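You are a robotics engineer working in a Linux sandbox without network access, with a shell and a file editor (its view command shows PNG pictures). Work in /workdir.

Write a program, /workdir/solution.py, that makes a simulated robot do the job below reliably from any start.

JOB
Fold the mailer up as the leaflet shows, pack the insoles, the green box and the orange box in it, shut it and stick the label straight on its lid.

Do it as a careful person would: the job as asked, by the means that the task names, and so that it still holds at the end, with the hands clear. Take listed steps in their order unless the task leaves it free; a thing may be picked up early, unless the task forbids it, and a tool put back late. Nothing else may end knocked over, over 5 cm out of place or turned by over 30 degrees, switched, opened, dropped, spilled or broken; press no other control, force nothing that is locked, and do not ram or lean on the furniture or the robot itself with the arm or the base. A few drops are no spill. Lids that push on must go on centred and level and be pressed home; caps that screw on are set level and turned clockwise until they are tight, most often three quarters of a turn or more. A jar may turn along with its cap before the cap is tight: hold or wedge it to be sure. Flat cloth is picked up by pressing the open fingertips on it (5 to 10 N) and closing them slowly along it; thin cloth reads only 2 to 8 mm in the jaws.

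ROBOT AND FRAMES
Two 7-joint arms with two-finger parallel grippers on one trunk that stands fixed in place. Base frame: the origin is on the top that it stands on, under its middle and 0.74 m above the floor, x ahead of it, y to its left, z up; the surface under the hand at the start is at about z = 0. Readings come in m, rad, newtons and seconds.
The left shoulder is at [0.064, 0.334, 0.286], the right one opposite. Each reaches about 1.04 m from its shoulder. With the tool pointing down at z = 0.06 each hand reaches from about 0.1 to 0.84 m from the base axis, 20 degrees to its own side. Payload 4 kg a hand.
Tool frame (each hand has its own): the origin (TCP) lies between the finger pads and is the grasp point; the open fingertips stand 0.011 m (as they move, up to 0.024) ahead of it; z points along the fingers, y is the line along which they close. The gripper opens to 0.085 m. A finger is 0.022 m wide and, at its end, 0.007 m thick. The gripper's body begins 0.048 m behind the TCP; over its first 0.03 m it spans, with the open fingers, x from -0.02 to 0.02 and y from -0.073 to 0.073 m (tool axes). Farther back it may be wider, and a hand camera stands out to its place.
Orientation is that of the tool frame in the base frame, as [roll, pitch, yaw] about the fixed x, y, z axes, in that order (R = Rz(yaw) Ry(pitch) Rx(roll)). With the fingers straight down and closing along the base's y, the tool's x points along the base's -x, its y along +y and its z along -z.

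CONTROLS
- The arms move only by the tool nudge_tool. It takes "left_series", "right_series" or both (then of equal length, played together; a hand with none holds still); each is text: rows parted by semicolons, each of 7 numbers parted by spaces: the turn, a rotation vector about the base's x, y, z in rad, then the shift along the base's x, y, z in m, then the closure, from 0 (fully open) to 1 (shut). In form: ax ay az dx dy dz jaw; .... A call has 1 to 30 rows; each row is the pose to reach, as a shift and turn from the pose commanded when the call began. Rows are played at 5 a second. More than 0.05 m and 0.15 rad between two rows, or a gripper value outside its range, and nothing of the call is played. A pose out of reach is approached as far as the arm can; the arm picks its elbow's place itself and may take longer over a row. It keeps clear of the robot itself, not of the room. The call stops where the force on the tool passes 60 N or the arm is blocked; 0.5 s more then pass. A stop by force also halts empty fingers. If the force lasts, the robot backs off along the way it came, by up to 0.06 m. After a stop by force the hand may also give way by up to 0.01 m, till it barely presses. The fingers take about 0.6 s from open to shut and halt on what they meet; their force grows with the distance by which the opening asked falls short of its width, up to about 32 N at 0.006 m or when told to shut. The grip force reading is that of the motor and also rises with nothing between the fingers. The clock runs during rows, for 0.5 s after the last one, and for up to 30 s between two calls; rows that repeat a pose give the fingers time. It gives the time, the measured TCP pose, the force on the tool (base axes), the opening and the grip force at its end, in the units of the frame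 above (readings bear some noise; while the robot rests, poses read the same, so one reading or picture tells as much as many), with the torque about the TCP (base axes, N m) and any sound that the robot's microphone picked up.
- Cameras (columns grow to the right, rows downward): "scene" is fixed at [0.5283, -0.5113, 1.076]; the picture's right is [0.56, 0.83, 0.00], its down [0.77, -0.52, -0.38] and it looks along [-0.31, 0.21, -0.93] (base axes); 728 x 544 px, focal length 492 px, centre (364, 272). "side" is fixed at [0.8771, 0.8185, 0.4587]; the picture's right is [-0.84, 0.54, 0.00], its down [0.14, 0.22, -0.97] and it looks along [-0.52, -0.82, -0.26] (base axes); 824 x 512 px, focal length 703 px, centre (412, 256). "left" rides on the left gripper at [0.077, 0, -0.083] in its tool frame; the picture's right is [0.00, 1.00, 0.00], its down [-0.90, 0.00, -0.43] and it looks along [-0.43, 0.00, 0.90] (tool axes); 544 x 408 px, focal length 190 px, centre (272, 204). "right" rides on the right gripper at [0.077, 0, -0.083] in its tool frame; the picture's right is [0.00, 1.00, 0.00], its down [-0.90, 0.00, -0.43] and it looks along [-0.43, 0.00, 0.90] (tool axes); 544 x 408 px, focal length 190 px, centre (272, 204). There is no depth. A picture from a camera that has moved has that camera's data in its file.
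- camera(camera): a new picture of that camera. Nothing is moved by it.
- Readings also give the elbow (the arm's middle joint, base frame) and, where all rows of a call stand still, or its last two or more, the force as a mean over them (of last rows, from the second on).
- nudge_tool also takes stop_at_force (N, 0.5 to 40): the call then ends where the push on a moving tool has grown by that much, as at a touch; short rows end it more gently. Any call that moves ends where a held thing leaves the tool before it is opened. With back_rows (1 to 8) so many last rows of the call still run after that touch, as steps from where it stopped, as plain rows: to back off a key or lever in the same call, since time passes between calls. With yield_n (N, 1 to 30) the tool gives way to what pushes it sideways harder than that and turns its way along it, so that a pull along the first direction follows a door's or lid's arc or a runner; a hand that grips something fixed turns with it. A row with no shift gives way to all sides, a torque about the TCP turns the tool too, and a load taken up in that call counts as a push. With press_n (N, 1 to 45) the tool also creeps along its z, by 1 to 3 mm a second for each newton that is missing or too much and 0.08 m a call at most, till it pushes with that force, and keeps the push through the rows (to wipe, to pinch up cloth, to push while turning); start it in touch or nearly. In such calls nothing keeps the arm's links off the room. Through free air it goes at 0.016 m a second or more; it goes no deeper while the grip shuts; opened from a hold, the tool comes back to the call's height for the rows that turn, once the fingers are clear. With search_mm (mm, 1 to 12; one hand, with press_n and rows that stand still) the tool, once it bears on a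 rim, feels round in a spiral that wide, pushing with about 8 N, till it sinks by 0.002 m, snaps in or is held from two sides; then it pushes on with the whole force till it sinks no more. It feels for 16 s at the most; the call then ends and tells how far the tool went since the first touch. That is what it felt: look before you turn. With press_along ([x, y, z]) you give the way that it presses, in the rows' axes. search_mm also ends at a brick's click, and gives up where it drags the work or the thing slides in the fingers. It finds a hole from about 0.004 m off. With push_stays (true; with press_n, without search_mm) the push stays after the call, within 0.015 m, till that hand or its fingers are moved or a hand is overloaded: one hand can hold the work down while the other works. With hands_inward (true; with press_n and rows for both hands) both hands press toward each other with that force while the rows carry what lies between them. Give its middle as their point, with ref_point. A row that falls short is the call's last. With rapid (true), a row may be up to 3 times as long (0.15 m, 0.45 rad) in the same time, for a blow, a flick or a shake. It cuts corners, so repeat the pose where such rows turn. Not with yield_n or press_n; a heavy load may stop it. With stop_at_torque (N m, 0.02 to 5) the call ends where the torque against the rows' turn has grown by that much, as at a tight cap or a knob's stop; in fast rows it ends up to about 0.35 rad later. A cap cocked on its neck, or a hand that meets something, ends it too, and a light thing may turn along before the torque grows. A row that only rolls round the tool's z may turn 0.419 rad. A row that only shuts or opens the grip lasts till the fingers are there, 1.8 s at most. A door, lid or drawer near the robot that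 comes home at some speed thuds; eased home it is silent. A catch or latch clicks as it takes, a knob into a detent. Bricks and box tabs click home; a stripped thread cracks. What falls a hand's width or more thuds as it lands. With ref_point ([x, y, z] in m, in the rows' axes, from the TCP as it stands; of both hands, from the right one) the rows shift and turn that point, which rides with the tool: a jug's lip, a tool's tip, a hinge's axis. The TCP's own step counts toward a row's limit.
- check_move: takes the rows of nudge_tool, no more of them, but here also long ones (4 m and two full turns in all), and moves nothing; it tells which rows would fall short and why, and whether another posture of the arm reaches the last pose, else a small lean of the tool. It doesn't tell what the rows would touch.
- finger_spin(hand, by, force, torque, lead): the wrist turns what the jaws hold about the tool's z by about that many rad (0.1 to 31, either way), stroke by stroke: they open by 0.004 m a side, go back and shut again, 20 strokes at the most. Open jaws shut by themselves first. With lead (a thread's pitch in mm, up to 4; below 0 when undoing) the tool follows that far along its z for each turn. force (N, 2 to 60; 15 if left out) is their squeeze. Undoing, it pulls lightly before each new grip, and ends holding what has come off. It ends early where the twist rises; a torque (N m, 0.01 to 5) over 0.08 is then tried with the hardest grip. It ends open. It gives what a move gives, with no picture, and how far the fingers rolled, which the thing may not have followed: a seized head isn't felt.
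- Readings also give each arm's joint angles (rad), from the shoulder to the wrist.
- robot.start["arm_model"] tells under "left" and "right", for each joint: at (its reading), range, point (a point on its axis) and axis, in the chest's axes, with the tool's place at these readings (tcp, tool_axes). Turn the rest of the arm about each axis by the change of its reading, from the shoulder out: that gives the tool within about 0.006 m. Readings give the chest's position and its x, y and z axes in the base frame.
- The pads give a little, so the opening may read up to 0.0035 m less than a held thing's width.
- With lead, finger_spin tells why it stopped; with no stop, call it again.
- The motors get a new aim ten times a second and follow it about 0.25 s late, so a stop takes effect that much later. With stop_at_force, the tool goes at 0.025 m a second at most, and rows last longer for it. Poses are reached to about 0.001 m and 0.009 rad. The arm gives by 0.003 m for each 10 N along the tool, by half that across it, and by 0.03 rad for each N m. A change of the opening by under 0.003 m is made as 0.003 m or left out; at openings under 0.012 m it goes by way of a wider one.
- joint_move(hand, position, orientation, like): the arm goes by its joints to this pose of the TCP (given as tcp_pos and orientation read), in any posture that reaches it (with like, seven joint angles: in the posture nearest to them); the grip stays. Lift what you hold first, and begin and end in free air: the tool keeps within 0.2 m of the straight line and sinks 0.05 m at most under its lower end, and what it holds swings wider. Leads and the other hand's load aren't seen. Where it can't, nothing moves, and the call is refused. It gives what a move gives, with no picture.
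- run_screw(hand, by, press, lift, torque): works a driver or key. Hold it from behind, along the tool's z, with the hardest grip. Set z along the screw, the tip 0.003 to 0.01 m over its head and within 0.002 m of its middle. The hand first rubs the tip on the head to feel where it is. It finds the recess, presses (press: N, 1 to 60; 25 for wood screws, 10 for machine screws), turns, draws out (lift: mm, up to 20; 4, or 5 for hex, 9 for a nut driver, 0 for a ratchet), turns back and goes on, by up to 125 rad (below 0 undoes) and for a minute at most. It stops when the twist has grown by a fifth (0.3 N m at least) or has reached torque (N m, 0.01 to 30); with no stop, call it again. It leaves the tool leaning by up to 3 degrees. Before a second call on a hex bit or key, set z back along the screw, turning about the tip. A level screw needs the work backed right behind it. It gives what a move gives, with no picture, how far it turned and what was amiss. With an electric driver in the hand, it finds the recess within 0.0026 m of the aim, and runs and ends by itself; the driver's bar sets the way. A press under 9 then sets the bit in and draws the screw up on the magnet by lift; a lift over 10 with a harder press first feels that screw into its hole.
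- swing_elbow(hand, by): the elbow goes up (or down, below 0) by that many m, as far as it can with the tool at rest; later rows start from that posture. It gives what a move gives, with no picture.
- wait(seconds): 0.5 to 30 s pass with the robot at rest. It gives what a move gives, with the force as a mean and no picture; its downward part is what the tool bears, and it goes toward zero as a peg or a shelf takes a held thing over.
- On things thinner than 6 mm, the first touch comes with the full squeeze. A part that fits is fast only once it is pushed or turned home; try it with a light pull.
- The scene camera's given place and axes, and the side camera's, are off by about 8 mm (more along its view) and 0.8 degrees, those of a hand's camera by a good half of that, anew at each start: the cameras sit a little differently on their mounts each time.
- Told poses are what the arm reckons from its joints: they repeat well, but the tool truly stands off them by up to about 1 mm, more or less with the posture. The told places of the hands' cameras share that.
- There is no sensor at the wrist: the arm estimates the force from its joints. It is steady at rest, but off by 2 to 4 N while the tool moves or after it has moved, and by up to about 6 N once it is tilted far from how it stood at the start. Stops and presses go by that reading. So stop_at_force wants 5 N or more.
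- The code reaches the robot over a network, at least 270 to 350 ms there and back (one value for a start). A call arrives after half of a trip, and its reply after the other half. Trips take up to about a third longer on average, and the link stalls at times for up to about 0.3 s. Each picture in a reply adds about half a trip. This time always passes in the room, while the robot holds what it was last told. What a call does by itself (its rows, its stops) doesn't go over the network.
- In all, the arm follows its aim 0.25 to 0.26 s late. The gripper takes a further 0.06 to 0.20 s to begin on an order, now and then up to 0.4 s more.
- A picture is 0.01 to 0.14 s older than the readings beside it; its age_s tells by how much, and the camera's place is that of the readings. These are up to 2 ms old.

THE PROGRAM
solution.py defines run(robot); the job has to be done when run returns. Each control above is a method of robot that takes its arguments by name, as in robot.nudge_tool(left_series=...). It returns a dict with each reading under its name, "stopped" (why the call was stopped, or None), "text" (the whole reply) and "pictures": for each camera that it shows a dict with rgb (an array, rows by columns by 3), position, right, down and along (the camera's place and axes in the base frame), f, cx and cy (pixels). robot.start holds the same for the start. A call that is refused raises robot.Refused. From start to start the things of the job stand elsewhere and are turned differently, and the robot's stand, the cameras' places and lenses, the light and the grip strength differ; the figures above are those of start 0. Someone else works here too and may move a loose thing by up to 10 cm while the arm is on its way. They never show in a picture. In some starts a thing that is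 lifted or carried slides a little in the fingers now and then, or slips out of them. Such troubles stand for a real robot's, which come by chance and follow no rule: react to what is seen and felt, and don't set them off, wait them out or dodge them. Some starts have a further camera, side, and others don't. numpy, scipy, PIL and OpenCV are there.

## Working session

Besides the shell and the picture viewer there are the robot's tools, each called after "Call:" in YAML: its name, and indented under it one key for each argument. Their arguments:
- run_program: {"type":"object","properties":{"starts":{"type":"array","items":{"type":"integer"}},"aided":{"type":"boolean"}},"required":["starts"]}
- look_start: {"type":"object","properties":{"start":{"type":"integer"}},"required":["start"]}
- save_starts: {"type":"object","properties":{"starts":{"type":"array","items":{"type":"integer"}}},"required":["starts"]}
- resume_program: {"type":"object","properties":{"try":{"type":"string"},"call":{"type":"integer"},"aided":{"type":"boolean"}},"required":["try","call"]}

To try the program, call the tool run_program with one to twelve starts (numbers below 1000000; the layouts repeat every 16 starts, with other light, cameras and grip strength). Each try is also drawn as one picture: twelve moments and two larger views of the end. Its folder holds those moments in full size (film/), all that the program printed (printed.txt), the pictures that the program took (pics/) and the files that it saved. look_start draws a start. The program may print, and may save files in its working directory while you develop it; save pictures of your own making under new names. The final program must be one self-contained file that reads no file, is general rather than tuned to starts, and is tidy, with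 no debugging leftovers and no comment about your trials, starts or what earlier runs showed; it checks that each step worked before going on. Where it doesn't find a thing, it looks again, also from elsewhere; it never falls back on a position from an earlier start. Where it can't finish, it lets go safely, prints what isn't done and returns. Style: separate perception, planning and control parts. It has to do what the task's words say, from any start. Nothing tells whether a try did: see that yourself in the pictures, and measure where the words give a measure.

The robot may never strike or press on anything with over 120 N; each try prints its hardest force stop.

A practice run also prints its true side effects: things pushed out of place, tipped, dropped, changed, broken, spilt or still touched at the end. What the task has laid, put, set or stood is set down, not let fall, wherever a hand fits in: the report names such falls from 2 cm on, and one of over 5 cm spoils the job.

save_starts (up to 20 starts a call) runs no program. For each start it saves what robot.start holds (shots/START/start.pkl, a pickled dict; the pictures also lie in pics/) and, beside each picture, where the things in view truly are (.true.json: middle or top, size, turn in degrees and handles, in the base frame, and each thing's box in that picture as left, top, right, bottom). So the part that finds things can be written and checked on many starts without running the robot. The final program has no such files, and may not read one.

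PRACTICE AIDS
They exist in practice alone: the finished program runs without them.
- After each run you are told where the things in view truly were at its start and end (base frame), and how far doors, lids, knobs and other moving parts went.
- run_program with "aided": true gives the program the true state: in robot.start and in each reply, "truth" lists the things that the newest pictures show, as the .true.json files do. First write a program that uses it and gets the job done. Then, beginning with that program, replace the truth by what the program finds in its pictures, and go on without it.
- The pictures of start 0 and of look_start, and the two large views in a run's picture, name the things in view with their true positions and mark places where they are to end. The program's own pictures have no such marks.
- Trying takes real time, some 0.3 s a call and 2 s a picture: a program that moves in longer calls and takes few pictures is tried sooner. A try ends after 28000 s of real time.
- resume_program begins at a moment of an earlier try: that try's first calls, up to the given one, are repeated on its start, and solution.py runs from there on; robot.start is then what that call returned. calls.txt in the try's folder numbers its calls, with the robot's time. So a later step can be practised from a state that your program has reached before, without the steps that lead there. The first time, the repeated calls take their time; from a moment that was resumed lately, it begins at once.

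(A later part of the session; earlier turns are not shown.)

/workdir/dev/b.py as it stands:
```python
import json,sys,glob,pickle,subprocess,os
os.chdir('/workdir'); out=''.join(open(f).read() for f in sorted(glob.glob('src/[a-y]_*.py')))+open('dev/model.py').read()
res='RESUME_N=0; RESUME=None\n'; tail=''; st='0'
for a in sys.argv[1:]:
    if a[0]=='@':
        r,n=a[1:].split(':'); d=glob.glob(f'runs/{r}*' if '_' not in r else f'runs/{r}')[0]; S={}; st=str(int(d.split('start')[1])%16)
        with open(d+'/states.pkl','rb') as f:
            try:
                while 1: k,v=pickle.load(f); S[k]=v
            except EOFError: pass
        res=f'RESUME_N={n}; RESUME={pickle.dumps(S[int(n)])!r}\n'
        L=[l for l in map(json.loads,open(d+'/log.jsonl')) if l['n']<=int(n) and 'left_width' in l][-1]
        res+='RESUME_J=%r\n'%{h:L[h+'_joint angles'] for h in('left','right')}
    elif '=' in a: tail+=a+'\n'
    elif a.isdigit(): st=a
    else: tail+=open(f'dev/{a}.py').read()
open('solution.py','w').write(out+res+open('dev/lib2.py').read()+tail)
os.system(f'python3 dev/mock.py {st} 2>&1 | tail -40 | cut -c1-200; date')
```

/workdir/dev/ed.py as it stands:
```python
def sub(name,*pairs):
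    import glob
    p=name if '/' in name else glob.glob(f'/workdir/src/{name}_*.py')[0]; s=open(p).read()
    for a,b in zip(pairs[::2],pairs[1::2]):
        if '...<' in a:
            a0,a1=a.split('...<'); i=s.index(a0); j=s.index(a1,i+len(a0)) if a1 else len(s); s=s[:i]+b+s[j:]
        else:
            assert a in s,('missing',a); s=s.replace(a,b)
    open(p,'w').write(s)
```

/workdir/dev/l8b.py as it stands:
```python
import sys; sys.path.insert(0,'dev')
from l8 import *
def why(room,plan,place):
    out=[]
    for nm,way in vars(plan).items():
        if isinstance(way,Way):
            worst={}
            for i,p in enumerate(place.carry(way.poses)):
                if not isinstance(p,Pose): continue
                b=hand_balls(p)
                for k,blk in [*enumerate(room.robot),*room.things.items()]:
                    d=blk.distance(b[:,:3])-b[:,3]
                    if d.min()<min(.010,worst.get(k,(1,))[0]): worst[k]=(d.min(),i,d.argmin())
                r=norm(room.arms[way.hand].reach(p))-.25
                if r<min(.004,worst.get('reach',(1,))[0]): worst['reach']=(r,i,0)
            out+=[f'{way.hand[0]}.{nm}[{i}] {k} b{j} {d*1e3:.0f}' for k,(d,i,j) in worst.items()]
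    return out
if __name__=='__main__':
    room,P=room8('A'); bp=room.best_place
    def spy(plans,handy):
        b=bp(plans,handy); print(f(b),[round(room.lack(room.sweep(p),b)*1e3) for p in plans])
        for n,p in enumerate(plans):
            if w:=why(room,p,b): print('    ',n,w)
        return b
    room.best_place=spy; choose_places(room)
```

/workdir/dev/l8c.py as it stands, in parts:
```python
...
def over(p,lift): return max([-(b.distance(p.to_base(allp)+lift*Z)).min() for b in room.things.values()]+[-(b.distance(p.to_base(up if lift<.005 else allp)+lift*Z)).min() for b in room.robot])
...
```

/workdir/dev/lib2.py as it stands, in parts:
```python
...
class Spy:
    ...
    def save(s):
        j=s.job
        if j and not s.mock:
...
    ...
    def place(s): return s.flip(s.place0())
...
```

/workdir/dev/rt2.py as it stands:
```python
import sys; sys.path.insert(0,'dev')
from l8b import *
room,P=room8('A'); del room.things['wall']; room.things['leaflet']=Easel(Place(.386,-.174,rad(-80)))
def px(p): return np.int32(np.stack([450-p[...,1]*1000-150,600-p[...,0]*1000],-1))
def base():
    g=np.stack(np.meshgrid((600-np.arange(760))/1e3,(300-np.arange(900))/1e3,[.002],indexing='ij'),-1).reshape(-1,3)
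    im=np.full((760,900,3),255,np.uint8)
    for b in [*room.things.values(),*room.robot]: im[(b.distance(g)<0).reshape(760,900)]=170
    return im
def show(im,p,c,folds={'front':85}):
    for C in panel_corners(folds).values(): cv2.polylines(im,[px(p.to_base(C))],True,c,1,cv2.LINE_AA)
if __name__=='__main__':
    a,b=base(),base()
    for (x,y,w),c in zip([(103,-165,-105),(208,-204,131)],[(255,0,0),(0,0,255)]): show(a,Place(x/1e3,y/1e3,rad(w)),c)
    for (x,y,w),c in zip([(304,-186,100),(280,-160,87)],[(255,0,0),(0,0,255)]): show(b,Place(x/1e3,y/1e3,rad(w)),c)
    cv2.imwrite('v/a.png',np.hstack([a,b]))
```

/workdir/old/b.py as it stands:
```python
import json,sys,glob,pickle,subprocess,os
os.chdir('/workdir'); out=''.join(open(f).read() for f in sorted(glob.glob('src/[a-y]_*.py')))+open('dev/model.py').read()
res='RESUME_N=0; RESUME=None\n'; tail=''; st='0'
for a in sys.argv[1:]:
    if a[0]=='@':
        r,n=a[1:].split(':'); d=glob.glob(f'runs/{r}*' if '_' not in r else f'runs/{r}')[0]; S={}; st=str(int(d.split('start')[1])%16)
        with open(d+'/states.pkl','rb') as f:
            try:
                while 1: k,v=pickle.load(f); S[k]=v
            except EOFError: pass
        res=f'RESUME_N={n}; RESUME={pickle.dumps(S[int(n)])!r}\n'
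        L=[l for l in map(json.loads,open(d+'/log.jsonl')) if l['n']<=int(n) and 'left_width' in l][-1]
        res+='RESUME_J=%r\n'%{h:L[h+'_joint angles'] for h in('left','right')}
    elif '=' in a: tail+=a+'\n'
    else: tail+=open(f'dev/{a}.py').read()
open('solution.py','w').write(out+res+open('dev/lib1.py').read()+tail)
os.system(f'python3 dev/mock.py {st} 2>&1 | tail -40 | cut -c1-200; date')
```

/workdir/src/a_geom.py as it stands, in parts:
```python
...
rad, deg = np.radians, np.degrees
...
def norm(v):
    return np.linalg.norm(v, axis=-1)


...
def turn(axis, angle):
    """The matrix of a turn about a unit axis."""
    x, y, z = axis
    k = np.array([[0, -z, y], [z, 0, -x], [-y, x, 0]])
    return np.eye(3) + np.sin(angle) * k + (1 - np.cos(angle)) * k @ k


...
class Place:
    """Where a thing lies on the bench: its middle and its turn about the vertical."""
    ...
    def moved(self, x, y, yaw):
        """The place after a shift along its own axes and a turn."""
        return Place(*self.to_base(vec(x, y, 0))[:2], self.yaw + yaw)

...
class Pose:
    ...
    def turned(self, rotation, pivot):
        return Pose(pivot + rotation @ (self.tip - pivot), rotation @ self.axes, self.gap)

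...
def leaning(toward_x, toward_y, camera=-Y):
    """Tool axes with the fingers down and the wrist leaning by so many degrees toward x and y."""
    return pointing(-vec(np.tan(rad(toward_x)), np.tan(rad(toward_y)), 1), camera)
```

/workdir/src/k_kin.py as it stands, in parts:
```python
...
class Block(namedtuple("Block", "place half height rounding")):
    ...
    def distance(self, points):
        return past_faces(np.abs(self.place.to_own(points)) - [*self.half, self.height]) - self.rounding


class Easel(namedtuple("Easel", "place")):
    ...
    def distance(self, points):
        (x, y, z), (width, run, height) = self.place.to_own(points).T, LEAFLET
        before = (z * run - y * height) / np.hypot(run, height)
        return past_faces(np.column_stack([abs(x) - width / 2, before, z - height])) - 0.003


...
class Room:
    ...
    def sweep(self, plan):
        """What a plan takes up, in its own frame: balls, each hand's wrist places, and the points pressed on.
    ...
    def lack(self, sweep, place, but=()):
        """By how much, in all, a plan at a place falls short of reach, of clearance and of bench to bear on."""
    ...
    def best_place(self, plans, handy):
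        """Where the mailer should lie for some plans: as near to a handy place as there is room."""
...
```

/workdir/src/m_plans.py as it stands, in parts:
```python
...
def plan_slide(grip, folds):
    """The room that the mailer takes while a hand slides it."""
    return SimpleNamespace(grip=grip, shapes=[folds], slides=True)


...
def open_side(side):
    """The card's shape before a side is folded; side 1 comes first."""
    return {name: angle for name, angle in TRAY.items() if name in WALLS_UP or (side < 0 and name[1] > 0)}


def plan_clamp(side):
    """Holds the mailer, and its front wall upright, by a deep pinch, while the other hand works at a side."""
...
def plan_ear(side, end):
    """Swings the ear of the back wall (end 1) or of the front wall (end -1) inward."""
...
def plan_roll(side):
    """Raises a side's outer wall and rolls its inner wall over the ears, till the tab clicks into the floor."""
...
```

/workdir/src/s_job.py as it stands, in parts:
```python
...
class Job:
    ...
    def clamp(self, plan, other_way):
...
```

View /workdir/v/a.png

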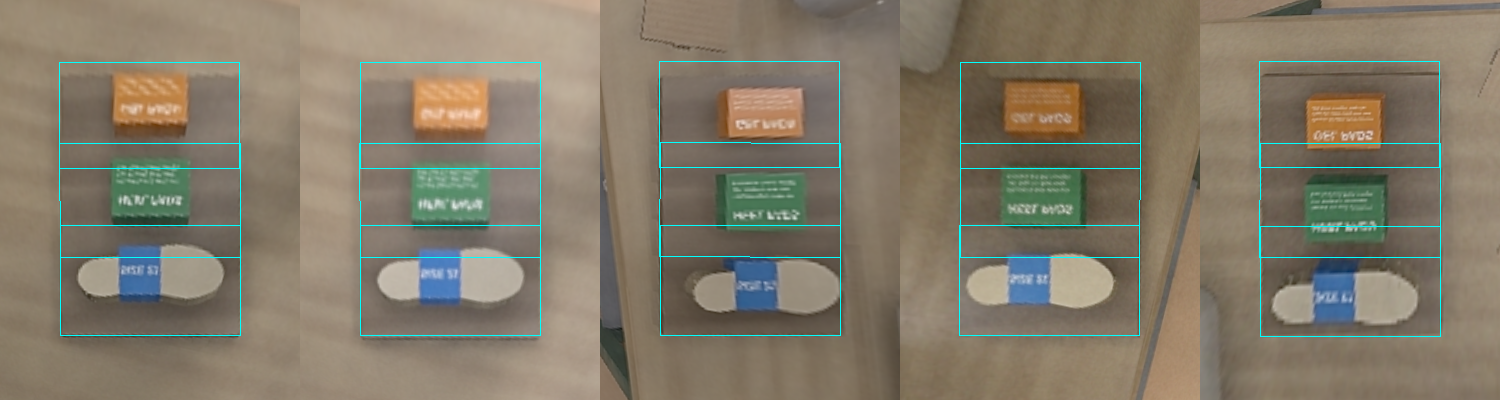

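```bash
cd /workdir && cat > dev/l8e.py <<'E'
import sys; sys.path.insert(0,'dev')
from rt2 import *
def glob_(plans,n=5):
    S=[room.sweep(p) for p in plans]; c=lambda p:norm([room.lack(s,p) for s in S])
    G=sorted(((c(p),i,p) for i,p in enumerate(Place(x,y,rad(a)) for x in np.arange(.12,.42,.03) for y in np.arange(-.44,.2,.03) for a in range(40,150,10)))); out=[]
    for _,_,p in G[:120]:
        if all(p.distance(q)>.08 for q in out) and len(out)<n:
            r=optimize.minimize(lambda v:c(Place(v[0],v[1],v[2]*4)),[*p.origin[:2],p.yaw/4],method='Nelder-Mead',options=dict(xatol=1e-3,fatol=1e-4)).x
            out.append(Place(r[0],r[1],r[2]*4))
    for p in out:
        print(f(p),[round(room.lack(s,p)*1e3) for s in S],[w for q in plans for w in why(room,q,p) if int(w.split()[-1])<4])
    return out
if __name__=='__main__':
    sl=plan_slide(plan_clamp(1).comes,open_side(1))
    glob_([plan_clamp(1),plan_ear(1,1),plan_roll(1),sl]); print()
    glob_([plan_clamp(1),plan_roll(1),sl],3); print()
    glob_([plan_clamp(1),plan_ear(1,1),sl],3); print()
    glob_([plan_clamp(1),plan_ear(1,-1),sl],3)
E
python3 dev/l8e.py
```

```text
 289,-309,128 [1, 0, 0, 8] []
 396, 226, 60 [2, 0, 0, 9] []
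 305,  73, 65 [9, 7, 21, 17] ['r.release[0] leaflet b4 3', 'l.curl[14] leaflet b16 -5', 'l.pinch[1] leaflet b16 -6', 'l.rock_in[6] leaflet b16 -8', 'l.release[0] leaflet b16 -8']
 418, 238, 56 [2, 0, 0, 7] []
 291,-317,128 [2, 0, 0, 8] []

 289,-309,128 [1, 0, 8] []
 407, 233, 59 [3, 0, 8] []
 322,-294,104 [13, 2, 9] ['r.grip[7] leaflet b7 -1', 'r.release[0] leaflet b7 1']

 367,-415,117 [0, 0, 1] []
 285,-250,117 [0, 0, 0] []
 362,-413,114 [0, 2, 1] []

 286,-268,119 [0, 0, 2] []
 386,-431,130 [0, 1, 7] []
 297,  37, 65 [0, 0, 15] []
```

```bash
cd /workdir && cat > /tmp/e.py <<'E'
from ed import sub
sub('k','def best_place(self, plans, handy):','def best_place(self, plans, handy, widely=False):',
'''        best = handy
...<    def route''','''        best = [handy]
        for step, count in ((0.03, 6 if widely else 3), (0.012, 2), (0.004, 2)):
            moves = step * np.array(list(itertools.product(range(-count, count + 1), repeat=3))) * [1, 1, 4]
            best = sorted((place.moved(*move) for place in best for move in moves), key=cost)[:5 if widely else 1]
        return best[0]

''')
sub('m','''            places[stage] = room.best_place(plans[1:], handy)
            places["front ear", stage[1]] = room.best_place(plans[:2], places[stage])
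''','''            front_ear, clamp, *rest = plans
            slide = plan_slide(clamp.comes, open_side(stage[1]))
            places[stage] = room.best_place([slide, clamp, *rest], handy, widely=True)
            places["front ear", stage[1]] = room.best_place([slide, clamp, front_ear], places[stage])
''')
E
PYTHONPATH=dev python3 /tmp/e.py; time python3 dev/b.py real 8
```

```text
JOINT left lift_edge:lift j 4 0.02 j6 0.17
0:31   ROUTE 103,-165,-105 258,-175,81 50 ends f0 / l11 straight l-17 f-18 i-5 g-5 eased l11 f0 i2
  ROUTE 130,-159,162 258,-175,81 27 ends  / l11 straight l11 f-21 eased l11 f7 i2
1:76 NEAR mailer leaflet left hold:hold 0.006 row 4 5 pt 270 299
  ROUTE 278,-176,86 291,-310,127 18 ends i12 / l7 i8 straight l7 f9 i-24 eased l7 f7 i3
POLE right crease:relax 0.032
POLE right roll_wall:roll.comes 0.035
2:136 NEAR mailer leaflet left crease:relax 0.006 row 6 7 pt 290 299
NEAR mailer leaflet left crease:bend 0.0 row 2 13 pt 276 299
3:191 4:208 5:225 6:242 NEAR mailer leaflet left crease:relax 0.008 row 4 6 pt 290 299
7:269 NEAR mailer leaflet right crease:relax 0.005 row 5 6 pt 298 299
8:285 9:301 NEAR mailer leaflet right stick_label:release -0.002 row 13 16 pt 298 299
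10:323 11:325 dict_values(['258,-175,81', '278,-176,86', '291,-310,127', '291,-310,127', '255,-120,103', '255,-120,103', '280,-183,88', '255,-160,108', '249,-150,106', '234,-253,88', '222,-151,114', '
[325] t639 M(103,165,-75) 
mock ok, t 639
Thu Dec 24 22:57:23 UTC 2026
real	1m20.277s
user	1m20.334s
sys	0m0.118s
```

```bash
cd /workdir && cat dev/mock.py; cat dev/lib2.py | head -90
```

```text
"""kinematic mock: only catches python errors and row-limit errors"""
import sys,pickle,runpy,io,contextlib,os,numpy as np
from scipy.spatial.transform import Rotation as R
from scipy.spatial.distance import cdist
NT=27
def cloud(p,q,j):
    h=(1-j)*.0425; tip=np.sqrt(.0575**2-(h-.0057)**2)-.0332; P=[]
    for d,x,y in((0,.011,h+.008),(.007,.011,h+.0127),(.02,.011,h+.018),(.038,.0195,h+.026),(.05,.0195,h+.0315),(.07,.0195,max(.048,h+.03)),(.088,.0195,.062+h*.2)):
        P+=[(a*x,b*y,tip-d) for a in(-1,0,1) for b in(-1,0,1)]
    for z in np.arange(-.05,-.33,-.02): P+=[((.0375 if z>-.12 else .044)*np.cos(a),(.0375 if z>-.12 else .044)*np.sin(a),z) for a in np.arange(12)*np.pi/6]
    P+=[(x,y,z) for x in(-.054,.06,.08,.10) for y in(-.02,0,.02) for z in(-.085,-.105,-.125)]+[(x,y,z) for x in(.06,.09) for y in(-.045,-.02,0,.02,.045) for z in(-.15,-.17)]
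    return q.apply(P)+p

def turn(axis,a): return R.from_rotvec(axis*a).as_matrix()
class Kin:
    def __init__(self,model,chest):
        self.limits=np.array(model["range"]); self.zero=np.array(model["at"]); self.points=np.array(model["point"])+chest
        self.axes=np.array([a/np.linalg.norm(a) for a in np.array(model["axis"])]); self.tcp=np.array(model["tcp"])+chest; self.tool=R.from_matrix(np.array(model["tool_axes"]).T).as_matrix()
    def forward(self,joints):
        axes,shift,points,directions=np.eye(3),np.zeros(3),[],[]
        for point,axis,angle in zip(self.points,self.axes,joints-self.zero):
            points.append(axes@point+shift); directions.append(axes@axis); axes=axes@G['turn'](axis,angle); shift=points[-1]-axes@point
        return axes@self.tcp+shift,axes@self.tool,np.array(points),np.array(directions)
    def follow(self,joints,pose):
        for _ in range(2):
            tcp,tool,points,axes=self.forward(joints); J=np.vstack([np.cross(axes,tcp-points).T,axes.T])
            joints=joints+J.T@np.linalg.solve(J@J.T+1e-4*np.eye(6),np.concatenate([pose.tcp-tcp,G['turn_between'](tool,pose.axes)]))
        return joints
class Mock:
    class Refused(Exception): pass
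    def __init__(s,n):
        import json
        s.start=pickle.load(open(f'/workdir/shots/{n}/start.pkl','rb')); T={}
        for c in('scene','side','left','right'):
            for t in json.load(open(f'/workdir/shots/{n}/pics/000_{c}.true.json'))['things']: T[t['name']]=t
        for k,y in(('insoles',-.5),('green box',-.58),('orange box',-.66)): T.setdefault(k,dict(name=k,centre=[.2,y,0],yaw=0))
        s.start['truth']=list(T.values()); s.st=dict(s.start,text='',stopped=None); s.A=G['Rig'](s,s.start,False).arms; s.T=T; s.arms={h:Kin(s.start['arm_model'][h],np.array(s.start['chest position'])) for h in s.A}
    def who(s):
        return G['where']()
        f=sys._getframe(3); N=[]
        while f and f.f_code.co_name!='run':
            if f.f_code.co_name not in('play','move','stroke','travel','<module>'): N.append(f'{f.f_code.co_name}:{f.f_lineno}')
            f=f.f_back
        return N[:2]
    def nudge_tool(s,**k):
        C={h:[cloud(s.st[h+'_tcp_pos'],R.from_euler('xyz',s.st[h+'_orientation']),1-s.st[h+'_width']/.085)]*30 for h in('left','right')}
        for h in('left','right'):
            if h+'_series' in k:
                rows=np.array([[float(v) for v in r.split()] for r in k[h+'_series'].split(';')]); assert len(rows)<=30
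                a=np.vstack([np.zeros(7),rows]); m=3 if k.get('rapid') else 1
                assert np.linalg.norm(np.diff(a[:,3:6],axis=0),axis=1).max()<=0.05*m
                assert (R.from_rotvec(a[1:,:3])*R.from_rotvec(a[:-1,:3]).inv()).magnitude().max()<=0.15*m
                P=s.st[h+'_tcp_pos']+rows[:,3:6]; Q=R.from_rotvec(rows[:,:3])*R.from_euler('xyz',s.st[h+'_orientation'])
                d=np.linalg.norm(P-0.3095*Q.apply([0,0,1])-[0.06,0.33 if h=='left' else -0.33,0.286],axis=1)
                if d.min()<0.243 or d.max()>0.72: print('REACH',h,s.who(),d.min().round(3),d.max().round(3),file=sys.stderr)
                J=np.array(s.st[h+'_joint angles']); JJ=[]
                p0,q0=np.array(s.st[h+'_tcp_pos']),R.from_euler('xyz',s.st[h+'_orientation'])
                for p,q in zip(P,Q):
                    for u in(.5,1): J=s.arms[h].follow(J,G['Pose'].from_tcp(p0+u*(p-p0),(R.from_rotvec(u*(q*q0.inv()).as_rotvec())*q0).as_matrix(),0))
                    p0,q0=p,q; JJ.append(J)
                JJ=np.array(JJ); s.st[h+'_joint angles']=list(J); m=np.minimum(JJ-s.arms[h].limits[:,0],s.arms[h].limits[:,1]-JJ).min(0)
                if m.min()<0.02: print('JOINT',h,s.who(),'j',m.argmin()+1,m.min().round(2),'j6',abs(JJ[:,5]).min().round(2),file=sys.stderr)
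                if os.environ.get('JV')==h: print(s.who(),J.round(2),file=sys.stderr)
                C[h]=[cloud(p,q,j) for p,q,j in zip(P,Q,rows[:,6])]
                s.st[h+'_tcp_pos']=list(s.st[h+'_tcp_pos']+rows[-1,3:6]); s.st[h+'_width']=0.085*(1-rows[-1,6])
                s.st[h+'_orientation']=list((R.from_rotvec(rows[-1,:3])*R.from_euler('xyz',s.st[h+'_orientation'])).as_euler('xyz'))
        d=min(cdist(a,b).min() for a,b in zip(*C.values())); z=min(a[:,2].min() for c in C.values() for a in [x[NT:] for x in c])
        if d<0.012 or z<-0.002: print('CLOSE',s.who(),d.round(3),z.round(3),file=sys.stderr)
        for nm in('mailer leaflet','label'):
            if nm in s.T and 'peel' not in s.who():
                t=s.T[nm]; pl=G['Place'](*t['centre'][:2],np.radians(t['yaw'])); b=G['feeder_block'](pl) if nm=='label' else G['Easel'](pl.moved(0,-.0965,0))
                for h,c in C.items():
                    D=np.array([b.distance(x) for x in c]); dd=D.min()
                    if dd<.008 and h+'_series' in k: print('NEAR',nm,h,s.who(),dd.round(3),'row',D.min(1).argmin(),len(c),'pt',D.min(0).argmin(),D.shape[1],file=sys.stderr)
        s.st['t']+=len(rows)*0.2+0.85; w=s.who(); out=dict(s.st,text='click' if 'rock_in' in w else '')
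        for h in('left','right'):
            if h+'_series' in k:
                if w.startswith('hold') or 'crease' in w: out[h+'_force']=[0,0,32]
                if w.endswith(':lift'): out[h+'_force']=[0,0,12]
                if s.st[h+'_width']<1e-4: out[h+'_width']=.01 if 'wall.grip' in w or 'rock' in w else 0.0005 if 'peel' in w else .003 if w.endswith(('grip','slide')) else .05 if w.startswith(('pack','pick','set_down')) else 0
                P=s.arms[h].forward(np.array(s.st[h+'_joint angles']))[2]; d=np.linalg.norm(np.linspace(P[3],P[5],20)[:,:2],axis=1).min()
                if d<0.075: print('POLE',h,w,d.round(3),file=sys.stderr)
        return out
    def joint_move(s,hand,position,orientation,like=None):
        s.st[hand+'_tcp_pos']=position; s.st[hand+'_orientation']=orientation; s.st[hand+'_joint angles']=like; s.st['t']+=4; return dict(s.st)
    def swing_elbow(s,hand,by):
        J=s.A[hand].posture(G['Pose'].from_tcp(np.array(s.st[hand+'_tcp_pos']),R.from_euler('xyz',s.st[hand+'_orientation']).as_matrix(),0),0)
        if s.st[hand+'_joint angles'][5]<0: print('FLIPPED',hand,file=sys.stderr)
        s.st[hand+'_joint angles']=list(J); s.st['t']+=3; return dict(s.st)
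    def wait(s,seconds): s.st['t']+=seconds; return dict(s.st)
    def __getattr__(s,n): return lambda **k: dict(s.st)
os.chdir('/tmp'); G=runpy.run_path('/workdir/solution.py'); m=Mock(int(sys.argv[1]) if len(sys.argv)>1 else 0)
with contextlib.redirect_stdout(io.StringIO()): G['run'](m)
print('mock ok, t',round(m.st['t']))

import json, pickle, time, sys, traceback
np.set_printoptions(precision=4, suppress=True, linewidth=200)
PIV={'right inner wall':(161,0),'right wall top':(154,0),'right outer wall':(93,0),'left inner wall':(-161,0),'left wall top':(-154,0),'left outer wall':(-93,0),'front wall':(0,-49),'back wall':(0,49),'lid':(0,110),'tuck flap':(0,205),'right front ear':(90,-80),'right back ear':(90,80),'left front ear':(-90,-80),'left back ear':(-90,80)}
ABBR={'front wall':'F','back wall':'B','lid':'L','tuck flap':'K'}
for _s,_a in(('right','+'),('left','-')):
    ABBR.update({f'{_s} front ear':'Ef'+_a,f'{_s} back ear':'Eb'+_a,f'{_s} outer wall':'O'+_a,f'{_s} wall top':'T'+_a,f'{_s} inner wall':'I'+_a,f'{_s} lid wing':'W'+_a})
def freeze(v):
    if isinstance(v,Place): return ('#P',*v.origin[:2],v.yaw)
    if isinstance(v,Pose): return ('#O',v.tip,v.axes,v.gap)
    if isinstance(v,Block): return ('#B',*map(freeze,v))
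    if isinstance(v,Easel): return ('#E',*map(freeze,v))
    if isinstance(v,Goods): return ('#G',*v)
    if isinstance(v,Sighting): return ('#S',*map(freeze,v))
    if isinstance(v,list): return list(map(freeze,v))
    if isinstance(v,dict): return {freeze(k):freeze(x) for k,x in v.items()}
    return v
def thaw(v):
    if isinstance(v,tuple) and v and isinstance(v[0],str) and v[0][0]=='#': return {'#P':Place,'#O':Pose,'#B':Block,'#E':Easel,'#G':lambda n,*a:[g for g in GOODS if g.name==n][0],'#S':Sighting}[v[0]](*map(thaw,v[1:]))
    if isinstance(v,list): return list(map(thaw,v))
    if isinstance(v,dict): return {thaw(k):thaw(x) for k,x in v.items()}
    return v
def where():
    fr=sys._getframe(2); N=[]; W=None; nm=None
    while fr and fr.f_code.co_name!='run':
        L=fr.f_locals
        if W is None: W=L.get('way') if isinstance(L.get('way'),Way) else (L['ways'][0] if isinstance(L.get('ways'),tuple) and L['ways'] else None)
        if W is not None and nm is None:
            for k,v in L.items():
                if isinstance(v,SimpleNamespace):
                    for a,b in vars(v).items():
                        if b is W: nm=(k+'.' if k!='plan' else '')+a
        if type(L.get('self')).__name__ in('Job','DevJob') and fr.f_code.co_name not in('stroke','travel','locate','<lambda>','pinch','repose','approach'): N.append(fr.f_code.co_name)
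        fr=fr.f_back
    return (N[0] if N else '')+(':'+nm if nm else '')
class Spy:
    """wraps robot: keeps truth, logs"""
    def __init__(s,robot):
        s.r=robot; s.mock=type(robot).__name__=='Mock'; s.truth={}; s.Refused=robot.Refused; s.n=RESUME_N; s.fresh=set(); s.job=None; s.state=pickle.loads(RESUME) if RESUME else None; s.tag=''; s.npic=0
        st=dict(robot.start)
        if 'left_width' not in st: st.update(robot.wait(seconds=0.5)); s.n+=1
        st.setdefault('arm_model',ARM_MODEL); s.start=st; s.note(st,'start')
    def note(s,rep,name):
        if 'left_width' in rep: s.last=rep
        T=rep.get('truth') or []
        if isinstance(T,dict): T=T.get('things',[])
        if T: s.fresh={t['name'] for t in T}
        for t in T: s.truth[t['name']]=t
        with open('log.jsonl','a') as f: f.write(json.dumps(dict({k:v for k,v in rep.items() if k not in('pictures','arm_model')},call=name,n=s.n,tag=s.tag),default=str)+'\n')
        if name!='start':
            if rep.get('stopped') and 'guide' not in s.tag: print('  STOP',s.n,s.tag,rep['stopped'][11:90])
            for line in rep.get('text','').split('\n'):
                if any(w in line.lower() for w in(' short','thud')): print('  TXT',s.n,s.tag,line[:200])
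    def __getattr__(s,name):
        f=getattr(s.r,name)
        def call(**k):
            s.save()
            if name!='camera': s.tag=where()
            s.n+=1
            try: rep=f(**k)
            except s.Refused as e: print('  REFUSED',s.n,s.tag,str(e)[:200]); raise
            s.note(rep,name); s.npic+=name=='camera'
            return rep
        return call
    def attach(s,job):
        s.job=job; rig=job.rig
        if s.state:
            S=thaw(s.state['job'])
            if S.get('mirrored'): job.set_up(Rig(s,rig.reading,True)); rig=job.rig
            rig.aim=S['aim']; vars(job).update(S['job']); vars(job.room).update(S['room']); vars(job.eyes).update(S['eyes'])
            if s.mock:
                for h,a in rig.aim.items(): h=rig.real[h]; a=a.reflected(rig.signs); s.r.st.update({h+'_tcp_pos':list(a.tcp),h+'_orientation':list(Rotation.from_matrix(a.axes).as_euler('xyz')),h+'_width':a.gap,h+'_joint angles':RESUME_J[h]})
                s.r.st['truth']=list(s.state['truth'].values()); s.truth={}; s.fresh=set()
            s.truth={**s.state['truth'],**s.truth}
    def save(s):
        j=s.job
        if j and not s.mock:
            own=lambda o:{k:v for k,v in vars(o).items() if k not in('rig','room','eyes','arms','robot','spy','card','open_pictures') and not(k=='things' and o is j.eyes) and not callable(v)}
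            with open('states.pkl','ab') as f: pickle.dump((s.n,dict(truth=s.truth,job=freeze(dict(mirrored=j.rig.mirrored,aim=j.rig.aim,job=own(j),room=own(j.room),eyes=own(j.eyes))))),f)
    def flip(s,p): return Place(p.origin[0],-p.origin[1],np.pi-p.yaw) if s.job.rig.mirrored else p
    def place(s): return s.flip(s.place0())
    def place0(s):
        m=s.truth['mailer']; A=[(0,0)];B=[m['centre'][:2]]
        for n,p in PIV.items():
            t=s.truth.get('mailer '+n)
            if t and t['name'] in s.fresh and abs(t['pivot'][2]-0.002)<0.004: A.append(vec(*p)/1000);B.append(t['pivot'][:2])
        if len(A)<4: return Place(*m['centre'][:2],rad(m['yaw']))
        A=np.array(A,float)@[1,1j];B=np.array(B)@[1,1j]
        a=np.angle(((B-B.mean())*np.conj(A-A.mean())).sum()); c=B.mean()-A.mean()*np.exp(1j*a)
        return Place(c.real,c.imag,a)
```

```bash
cd /workdir && grep -h "held" runs/07[024]*/printed.txt | sed 's/.*held/held/' ; cat > /tmp/e.py <<'E'
from ed import sub
sub('m','''the other hand pins it and dabs it all over."""
    axes = leaning(-15, -8)
''','''the other hand pins it and dabs it all over.
    The sagging label turns a little as it flattens, which is allowed for."""
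    axes, grip = leaning(-15, -8), grip.turned(turn(Z, rad(2)), np.zeros(3))
''')
E
PYTHONPATH=dev python3 /tmp/e.py; time python3 dev/b.py real 0 TRIES=2
```

```text
held -2.4,-3.6,-2.3  stuck -0.5,-1.1,-1.9
held thing left the tool; the commanded pose is now th
held -1.5,-3.5,-1.8  stuck -1.5,-1.4,-1.9
held -0.9,0.6,-1.7  stuck 1.1,0.4,-2.1
held -0.5,-2.1,-1.3  stuck 0.5,-0.6,-2.1
held -3.3,-3.1,-1.9  stuck -0.4,-0.7,-2.2
held thing left the tool; the commanded pose is now the
held -0.5,-1.2,-1.8  stuck 2.2,-0.8,-2.2
CLOSE lift_edge:lift 0.008 0.011
0:22 1:55 2:98 3:143 4:160 5:177 6:194 7:221 8:237 9:253 10:272 11:274 [274] t552 M(221,-220,96) 
mock ok, t 552
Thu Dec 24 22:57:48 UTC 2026
real	0m11.251s
user	0m11.353s
sys	0m0.079s
```

Call:
run_program:
  starts: [104,790008]
  aided: true

```text
start 104: the program ran to its end; ended at 352 s after 83 calls; force stops 0; side effects: none; picture: runs/078_start104/film.png
truly, at the start (base frame, m): mailer middle [0.103, 0.165, 0.002], turned -75.0 degrees; insoles middle [0.259, 0.509, 0.017], turned -102.0 degrees; mailer inside top [0.107, 0.166, 0.003], turned -75.0 degrees; green box middle [0.18, 0.526, 0.017], turned -102.0 degrees; orange box middle [0.097, 0.544, 0.017], turned -102.0 degrees; label middle [0.152, -0.126, 0.075], turned -65.0 degrees; mailer leaflet middle [0.482, 0.157, 0.133], turned -100.0 degrees; mailer right lid wing middle [0.282, 0.105, 0.002], turned to 0.0 degrees (shut 90.0, open 0.0); label feeder middle [0.197, -0.105, 0.038], turned -65.0 degrees; mailer right back ear middle [0.207, 0.078, 0.002], turned to 0.0 degrees (shut 90.0, open 0.0); mailer right inner wall middle [0.153, -0.019, 0.002], turned to -0.0 degrees (shut 90.0, open 0.0); mailer tuck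 flap middle [0.327, 0.225, 0.002], turned to -0.0 degrees (shut 90.0, open 0.0); mailer right wall top middle [0.144, 0.013, 0.002], turned to -0.0 degrees (shut 90.0, open 0.0); mailer lid middle [0.255, 0.206, 0.002], turned to -0.0 degrees (shut 90.0, open 0.0); mailer right outer wall middle [0.135, 0.045, 0.002], turned to -0.0 degrees (shut 90.0, open 0.0); mailer back wall middle [0.18, 0.186, 0.002], turned to -0.0 degrees (shut 90.0, open 0.0)
truly, at the end (base frame, m): mailer middle [0.295, 0.186, 0.002], turned 81.0 degrees; insoles middle [0.261, 0.513, 0.017], turned -101.0 degrees; mailer inside top [0.291, 0.187, 0.003], turned 81.0 degrees; green box middle [0.182, 0.529, 0.017], turned -101.0 degrees; orange box middle [0.098, 0.545, 0.017], turned -101.0 degrees; label middle [0.152, -0.126, 0.075], turned -65.0 degrees; mailer leaflet middle [0.482, 0.157, 0.133], turned -100.0 degrees; mailer front wall middle [0.347, 0.178, 0.032], turned to 82.8 degrees (shut 90.0, open 0.0); mailer left front ear middle [0.337, 0.068, 0.029], turned to -21.1 degrees (shut 90.0, open 0.0); mailer right front ear middle [0.371, 0.285, 0.029], turned to -20.1 degrees (shut 90.0, open 0.0); mailer right inner wall middle [0.325, 0.375, 0.002], turned to 0.1 degrees (shut 90.0, open 0.0); mailer right wall top middle [0.32, 0.342, 0.002], turned to 0.2 degrees (shut 90.0, open 0.0); mailer left outer wall middle [0.276, 0.064, 0.002], turned to 0.5 degrees (shut 90.0, open 0.0); mailer right outer wall middle [0.315, 0.309, 0.002], turned to -0.0 degrees (shut 90.0, open 0.0); mailer left wall top middle [0.27, 0.03, 0.002], turned to 0.0 degrees (shut 90.0, open 0.0); mailer back wall middle [0.216, 0.199, 0.002], turned to 0.0 degrees (shut 90.0, open 0.0)
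truly, parts that move: mailer right lid wing turns from 90 (shut) to 0 (open) degrees: 0 at the start, 0 to 0.1 on the way, 0.1 at the end; mailer right back ear turns from 90 (shut) to 0 (open) degrees: 0 at the start, 0 to 0.2 on the way, 0.2 at the end; mailer right inner wall turns from 90 (shut) to 0 (open) degrees: -0 at the start, -0.1 to 0.1 on the way, 0.1 at the end; mailer tuck flap turns from 90 (shut) to 0 (open) degrees: -0 at the start, -0 to -0 on the way, -0 at the end; mailer right wall top turns from 90 (shut) to 0 (open) degrees: -0 at the start, -0 to 0.3 on the way, 0.2 at the end; mailer lid turns from 90 (shut) to 0 (open) degrees: -0 at the start, -0 to -0 on the way, -0 at the end; mailer right outer wall turns from 90 (shut) to 0 (open) degrees: -0 at the start, -1.8 to 1.8 on the way, -0 at the end; mailer back wall turns from 90 (shut) to 0 (open) degrees: -0 at the start, -0 to 0.2 on the way, 0 at the end
  LOOK 20 lift_edge:worker_comes 0.43:48 0.43:48 err -0.0,0.7,0.1
  LOOK 23 hold:hold 0.38:23 0.38:22 err 0.8,1.0,-0.0
0:32   ROUTE 104,-166,-105 249,-178,79 51 ends l12 f-1 / l10 straight l-15 f-17 i-6 g-5 o11 eased l9 f-1 i1
  ROUTE 133,-155,163 249,-178,79 29 ends  / l10 straight l10 f-21 eased l10 f-6 i5 g8
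While trying to fold the back wall up: the mailer has moved
  LOOK 68 take_station 0.37:58 0.37:58 err 0.5,4.4,-0.3
  LOOK 72 bring:comes 0.41:61 0.40:60 err 0.4,0.4,-0.7
While trying to fold the back wall up: the mailer has moved
GAVE UP
dict_values(['284,-168,89', '276,-178,86', '291,-310,127', '291,-310,127', '255,-120,103', '255,-120,102', '279,-183,88', '255,-160,109', '252,-158,107', '231,-249,88', '219,-156,113', '386,-174,-80'])
[83] t351 M(295,186,81) F83 Ef+-20 Ef--21 Eb-4
minsup 0.37 maxerr [0.8 4.4 0.7]

start 790008: the program ran to its end; ended at 380 s after 83 calls; force stops 0; side effects: none; picture: runs/078_start790008/film.png
truly, at the start (base frame, m): mailer middle [0.103, 0.165, 0.002], turned -75.0 degrees; insoles middle [0.259, 0.509, 0.017], turned -102.0 degrees; mailer inside top [0.107, 0.166, 0.003], turned -75.0 degrees; green box middle [0.18, 0.526, 0.017], turned -102.0 degrees; orange box middle [0.097, 0.544, 0.017], turned -102.0 degrees; label middle [0.152, -0.126, 0.075], turned -65.0 degrees; mailer leaflet middle [0.482, 0.157, 0.133], turned -100.0 degrees; mailer right lid wing middle [0.282, 0.105, 0.002], turned to 0.0 degrees (shut 90.0, open 0.0); label feeder middle [0.197, -0.105, 0.038], turned -65.0 degrees; goods board middle [0.185, 0.525, 0.005], turned -102.0 degrees; mailer right back ear middle [0.207, 0.078, 0.002], turned to 0.0 degrees (shut 90.0, open 0.0); mailer tuck flap middle [0.327, 0.225, 0.002], turned to -0.0 degrees (shut 90.0, open 0.0); mailer lid middle [0.255, 0.206, 0.002], turned to -0.0 degrees (shut 90.0, open 0.0); mailer right inner wall middle [0.153, -0.019, 0.002], turned to -0.0 degrees (shut 90.0, open 0.0); mailer right wall top middle [0.144, 0.013, 0.002], turned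 to -0.0 degrees (shut 90.0, open 0.0); mailer right outer wall middle [0.135, 0.045, 0.002], turned to -0.0 degrees (shut 90.0, open 0.0)
truly, at the end (base frame, m): mailer middle [0.251, 0.196, 0.002], turned 93.0 degrees; insoles middle [0.261, 0.513, 0.017], turned -101.0 degrees; mailer inside top [0.247, 0.196, 0.003], turned 93.0 degrees; green box middle [0.182, 0.528, 0.017], turned -101.0 degrees; orange box middle [0.099, 0.544, 0.017], turned -101.0 degrees; label middle [0.152, -0.126, 0.075], turned -65.0 degrees; mailer leaflet middle [0.482, 0.157, 0.133], turned -100.0 degrees; mailer front wall middle [0.303, 0.198, 0.031], turned to 82.4 degrees (shut 90.0, open 0.0); mailer left front ear middle [0.316, 0.089, 0.029], turned to -21.9 degrees (shut 90.0, open 0.0); mailer right front ear middle [0.306, 0.308, 0.029], turned to -21.9 degrees (shut 90.0, open 0.0); mailer right inner wall middle [0.242, 0.386, 0.007], turned to 0.8 degrees (shut 90.0, open 0.0); mailer right wall top middle [0.244, 0.353, 0.005], turned to 1.1 degrees (shut 90.0, open 0.0); mailer left outer wall middle [0.256, 0.072, 0.002], turned to 0.1 degrees (shut 90.0, open 0.0); mailer right outer wall middle [0.245, 0.32, 0.003], turned to 2.6 degrees (shut 90.0, open 0.0); goods board middle [0.187, 0.527, 0.005], turned -101.0 degrees; mailer left wall top middle [0.257, 0.038, 0.002], turned to 0.1 degrees (shut 90.0, open 0.0)
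truly, parts that move: mailer right lid wing turns from 90 (shut) to 0 (open) degrees: 0 at the start, 0 to 0.2 on the way, 0.2 at the end; mailer right back ear turns from 90 (shut) to 0 (open) degrees: 0 at the start, 0 to 0.2 on the way, 0.2 at the end; mailer tuck flap turns from 90 (shut) to 0 (open) degrees: -0 at the start, -0 to -0 on the way, -0 at the end; mailer lid turns from 90 (shut) to 0 (open) degrees: -0 at the start, -0 to -0 on the way, -0 at the end; mailer right inner wall turns from 90 (shut) to 0 (open) degrees: -0 at the start, -0 to 0.8 on the way, 0.8 at the end; mailer right wall top turns from 90 (shut) to 0 (open) degrees: -0 at the start, -0 to 1.1 on the way, 1.1 at the end; mailer right outer wall turns from 90 (shut) to 0 (open) degrees: -0 at the start, -0.7 to 2.6 on the way, 2.6 at the end; mailer left lid wing turns from 90 (shut) to 0 (open) degrees: 0 at the start, 0 to 0 on the way, -0 at the end
  LOOK 20 lift_edge:worker_comes 0.43:52 0.43:53 err -0.4,-0.0,0.1
  LOOK 23 hold:hold 0.40:26 0.40:26 err 0.0,0.3,0.1
  LOOK 32 rise 0.44:62 0.32:46 0.46:61 err -0.5,-0.6,-0.1
0:32   LOOK 38 turn_round:comes 0.42:61 0.42:62 err 0.9,0.4,-0.0
  ROUTE 105,-166,-105 244,-180,78 51 ends l12 f-1 / l11 straight l-12 f-15 i-7 g-5 o11 eased l10 f-1 i3
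  LOOK 49 turn_round:comes 0.44:65 0.44:65 err -0.4,-0.2,-0.0
  ROUTE 143,-156,163 244,-180,78 29 ends  / l11 straight l11 f-19 eased l11 f-5 i6 g8
  LOOK 54 turn_round:release 0.23:26 0.46:70 err -0.8,-0.7,-0.3
While trying to fold the back wall up: the mailer has moved
  LOOK 68 take_station 0.42:67 0.43:67 err -0.5,0.8,-0.4
  LOOK 72 bring:comes 0.42:69 0.42:69 err -0.1,-0.0,-0.6
  LOOK 77 bring:release 0.28:36 0.44:68 err -0.3,-0.5,-0.1
While trying to fold the back wall up: the mailer has moved
GAVE UP
dict_values(['244,-180,78', '278,-180,86', '291,-310,127', '291,-310,127', '255,-120,103', '255,-120,102', '279,-183,88', '255,-160,109', '245,-152,107', '230,-257,88', '219,-156,113', '385,-173,-80'])
[83] t380 M(251,196,93) F82 Ef+-22 O+3 Ef--22
minsup 0.40 maxerr [0.9 0.8 0.6]
```

```bash
cd /workdir && python3 dev/lg.py 078_104 49-55; python3 dev/lg.py 078_104 70-78; python3 dev/lg.py 078_790008 49-55; ls runs/078_start104/pics | grep png | tail -12 | tr '\n' ' '; cat dev/pics.py
```

```text
## 078_start104
49 cam M=133,155,2,17,0 F=83 Ef+=-20 Ef-=-21
50 grip lw=0.0 r=1,-1,3 rw=2.7
51 slide M=253,195,5,92,2 r=9,4,1 rw=6.1
52 release M=254,195,2,91,0 r=-1,-0,-0 rw=39.9
55 attempt rw=54.7
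## 078_start104
70 comes M=254,195,2,91,0 F=81 Ef+=-20 Ef-=-21 rw=39.9
73 grip rw=3.0
74 slide M=294,186,8,81,4 Eb-=4 O-=4 r=8,1,1 rw=6.1
75 release M=295,186,2,81,0 O-=0 r=1,-1,0 rw=39.9
78 attempt rw=54.7
## 078_start790008
49 cam M=142,156,2,17,0 F=83 Ef+=-22 Ef-=-22
50 grip lw=0.0 rw=2.9
51 slide M=248,195,4,93,1 r=8,5,2 rw=6.1
52 release M=248,196,2,93,1 F=81 r=-0,-1,-2 rw=40.0
55 attempt rw=54.8
064_right.png 065_left.png 070_right.png 071_left.png 081_left.png 085_right.png 086_right.png 087_left.png 091_right.png 092_left.png 097_right.png 098_left.png """pics.py run cols name... -> v/a.png"""
import sys,glob
from PIL import Image
d=glob.glob('/workdir/runs/'+sys.argv[1].replace('_','_start'))[0]; c=int(sys.argv[2]); N=sys.argv[3:]
I=[Image.open(glob.glob(d+'/pics/'+n+'*.png')[0]) for n in N]; w,h=max(i.width for i in I),max(i.height for i in I)
W=Image.new('RGB',(w*c,h*-(-len(N)//c)))
for k,i in enumerate(I): W.paste(i,(w*(k%c),h*(k//c)))
W.save('/workdir/v/a.png')
```

```bash
cd /workdir && python3 dev/pics.py 078_104 2 070_r 071_l 086_r 087_l && python3 -c "
from PIL import Image
i=Image.open('/workdir/v/a.png'); i=i.resize((i.width*3//2,i.height*3//2),Image.BICUBIC).point(lambda v:255*(v/255)**.7); i.save('/workdir/v/a.png')"
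```

```text
(no output)
```

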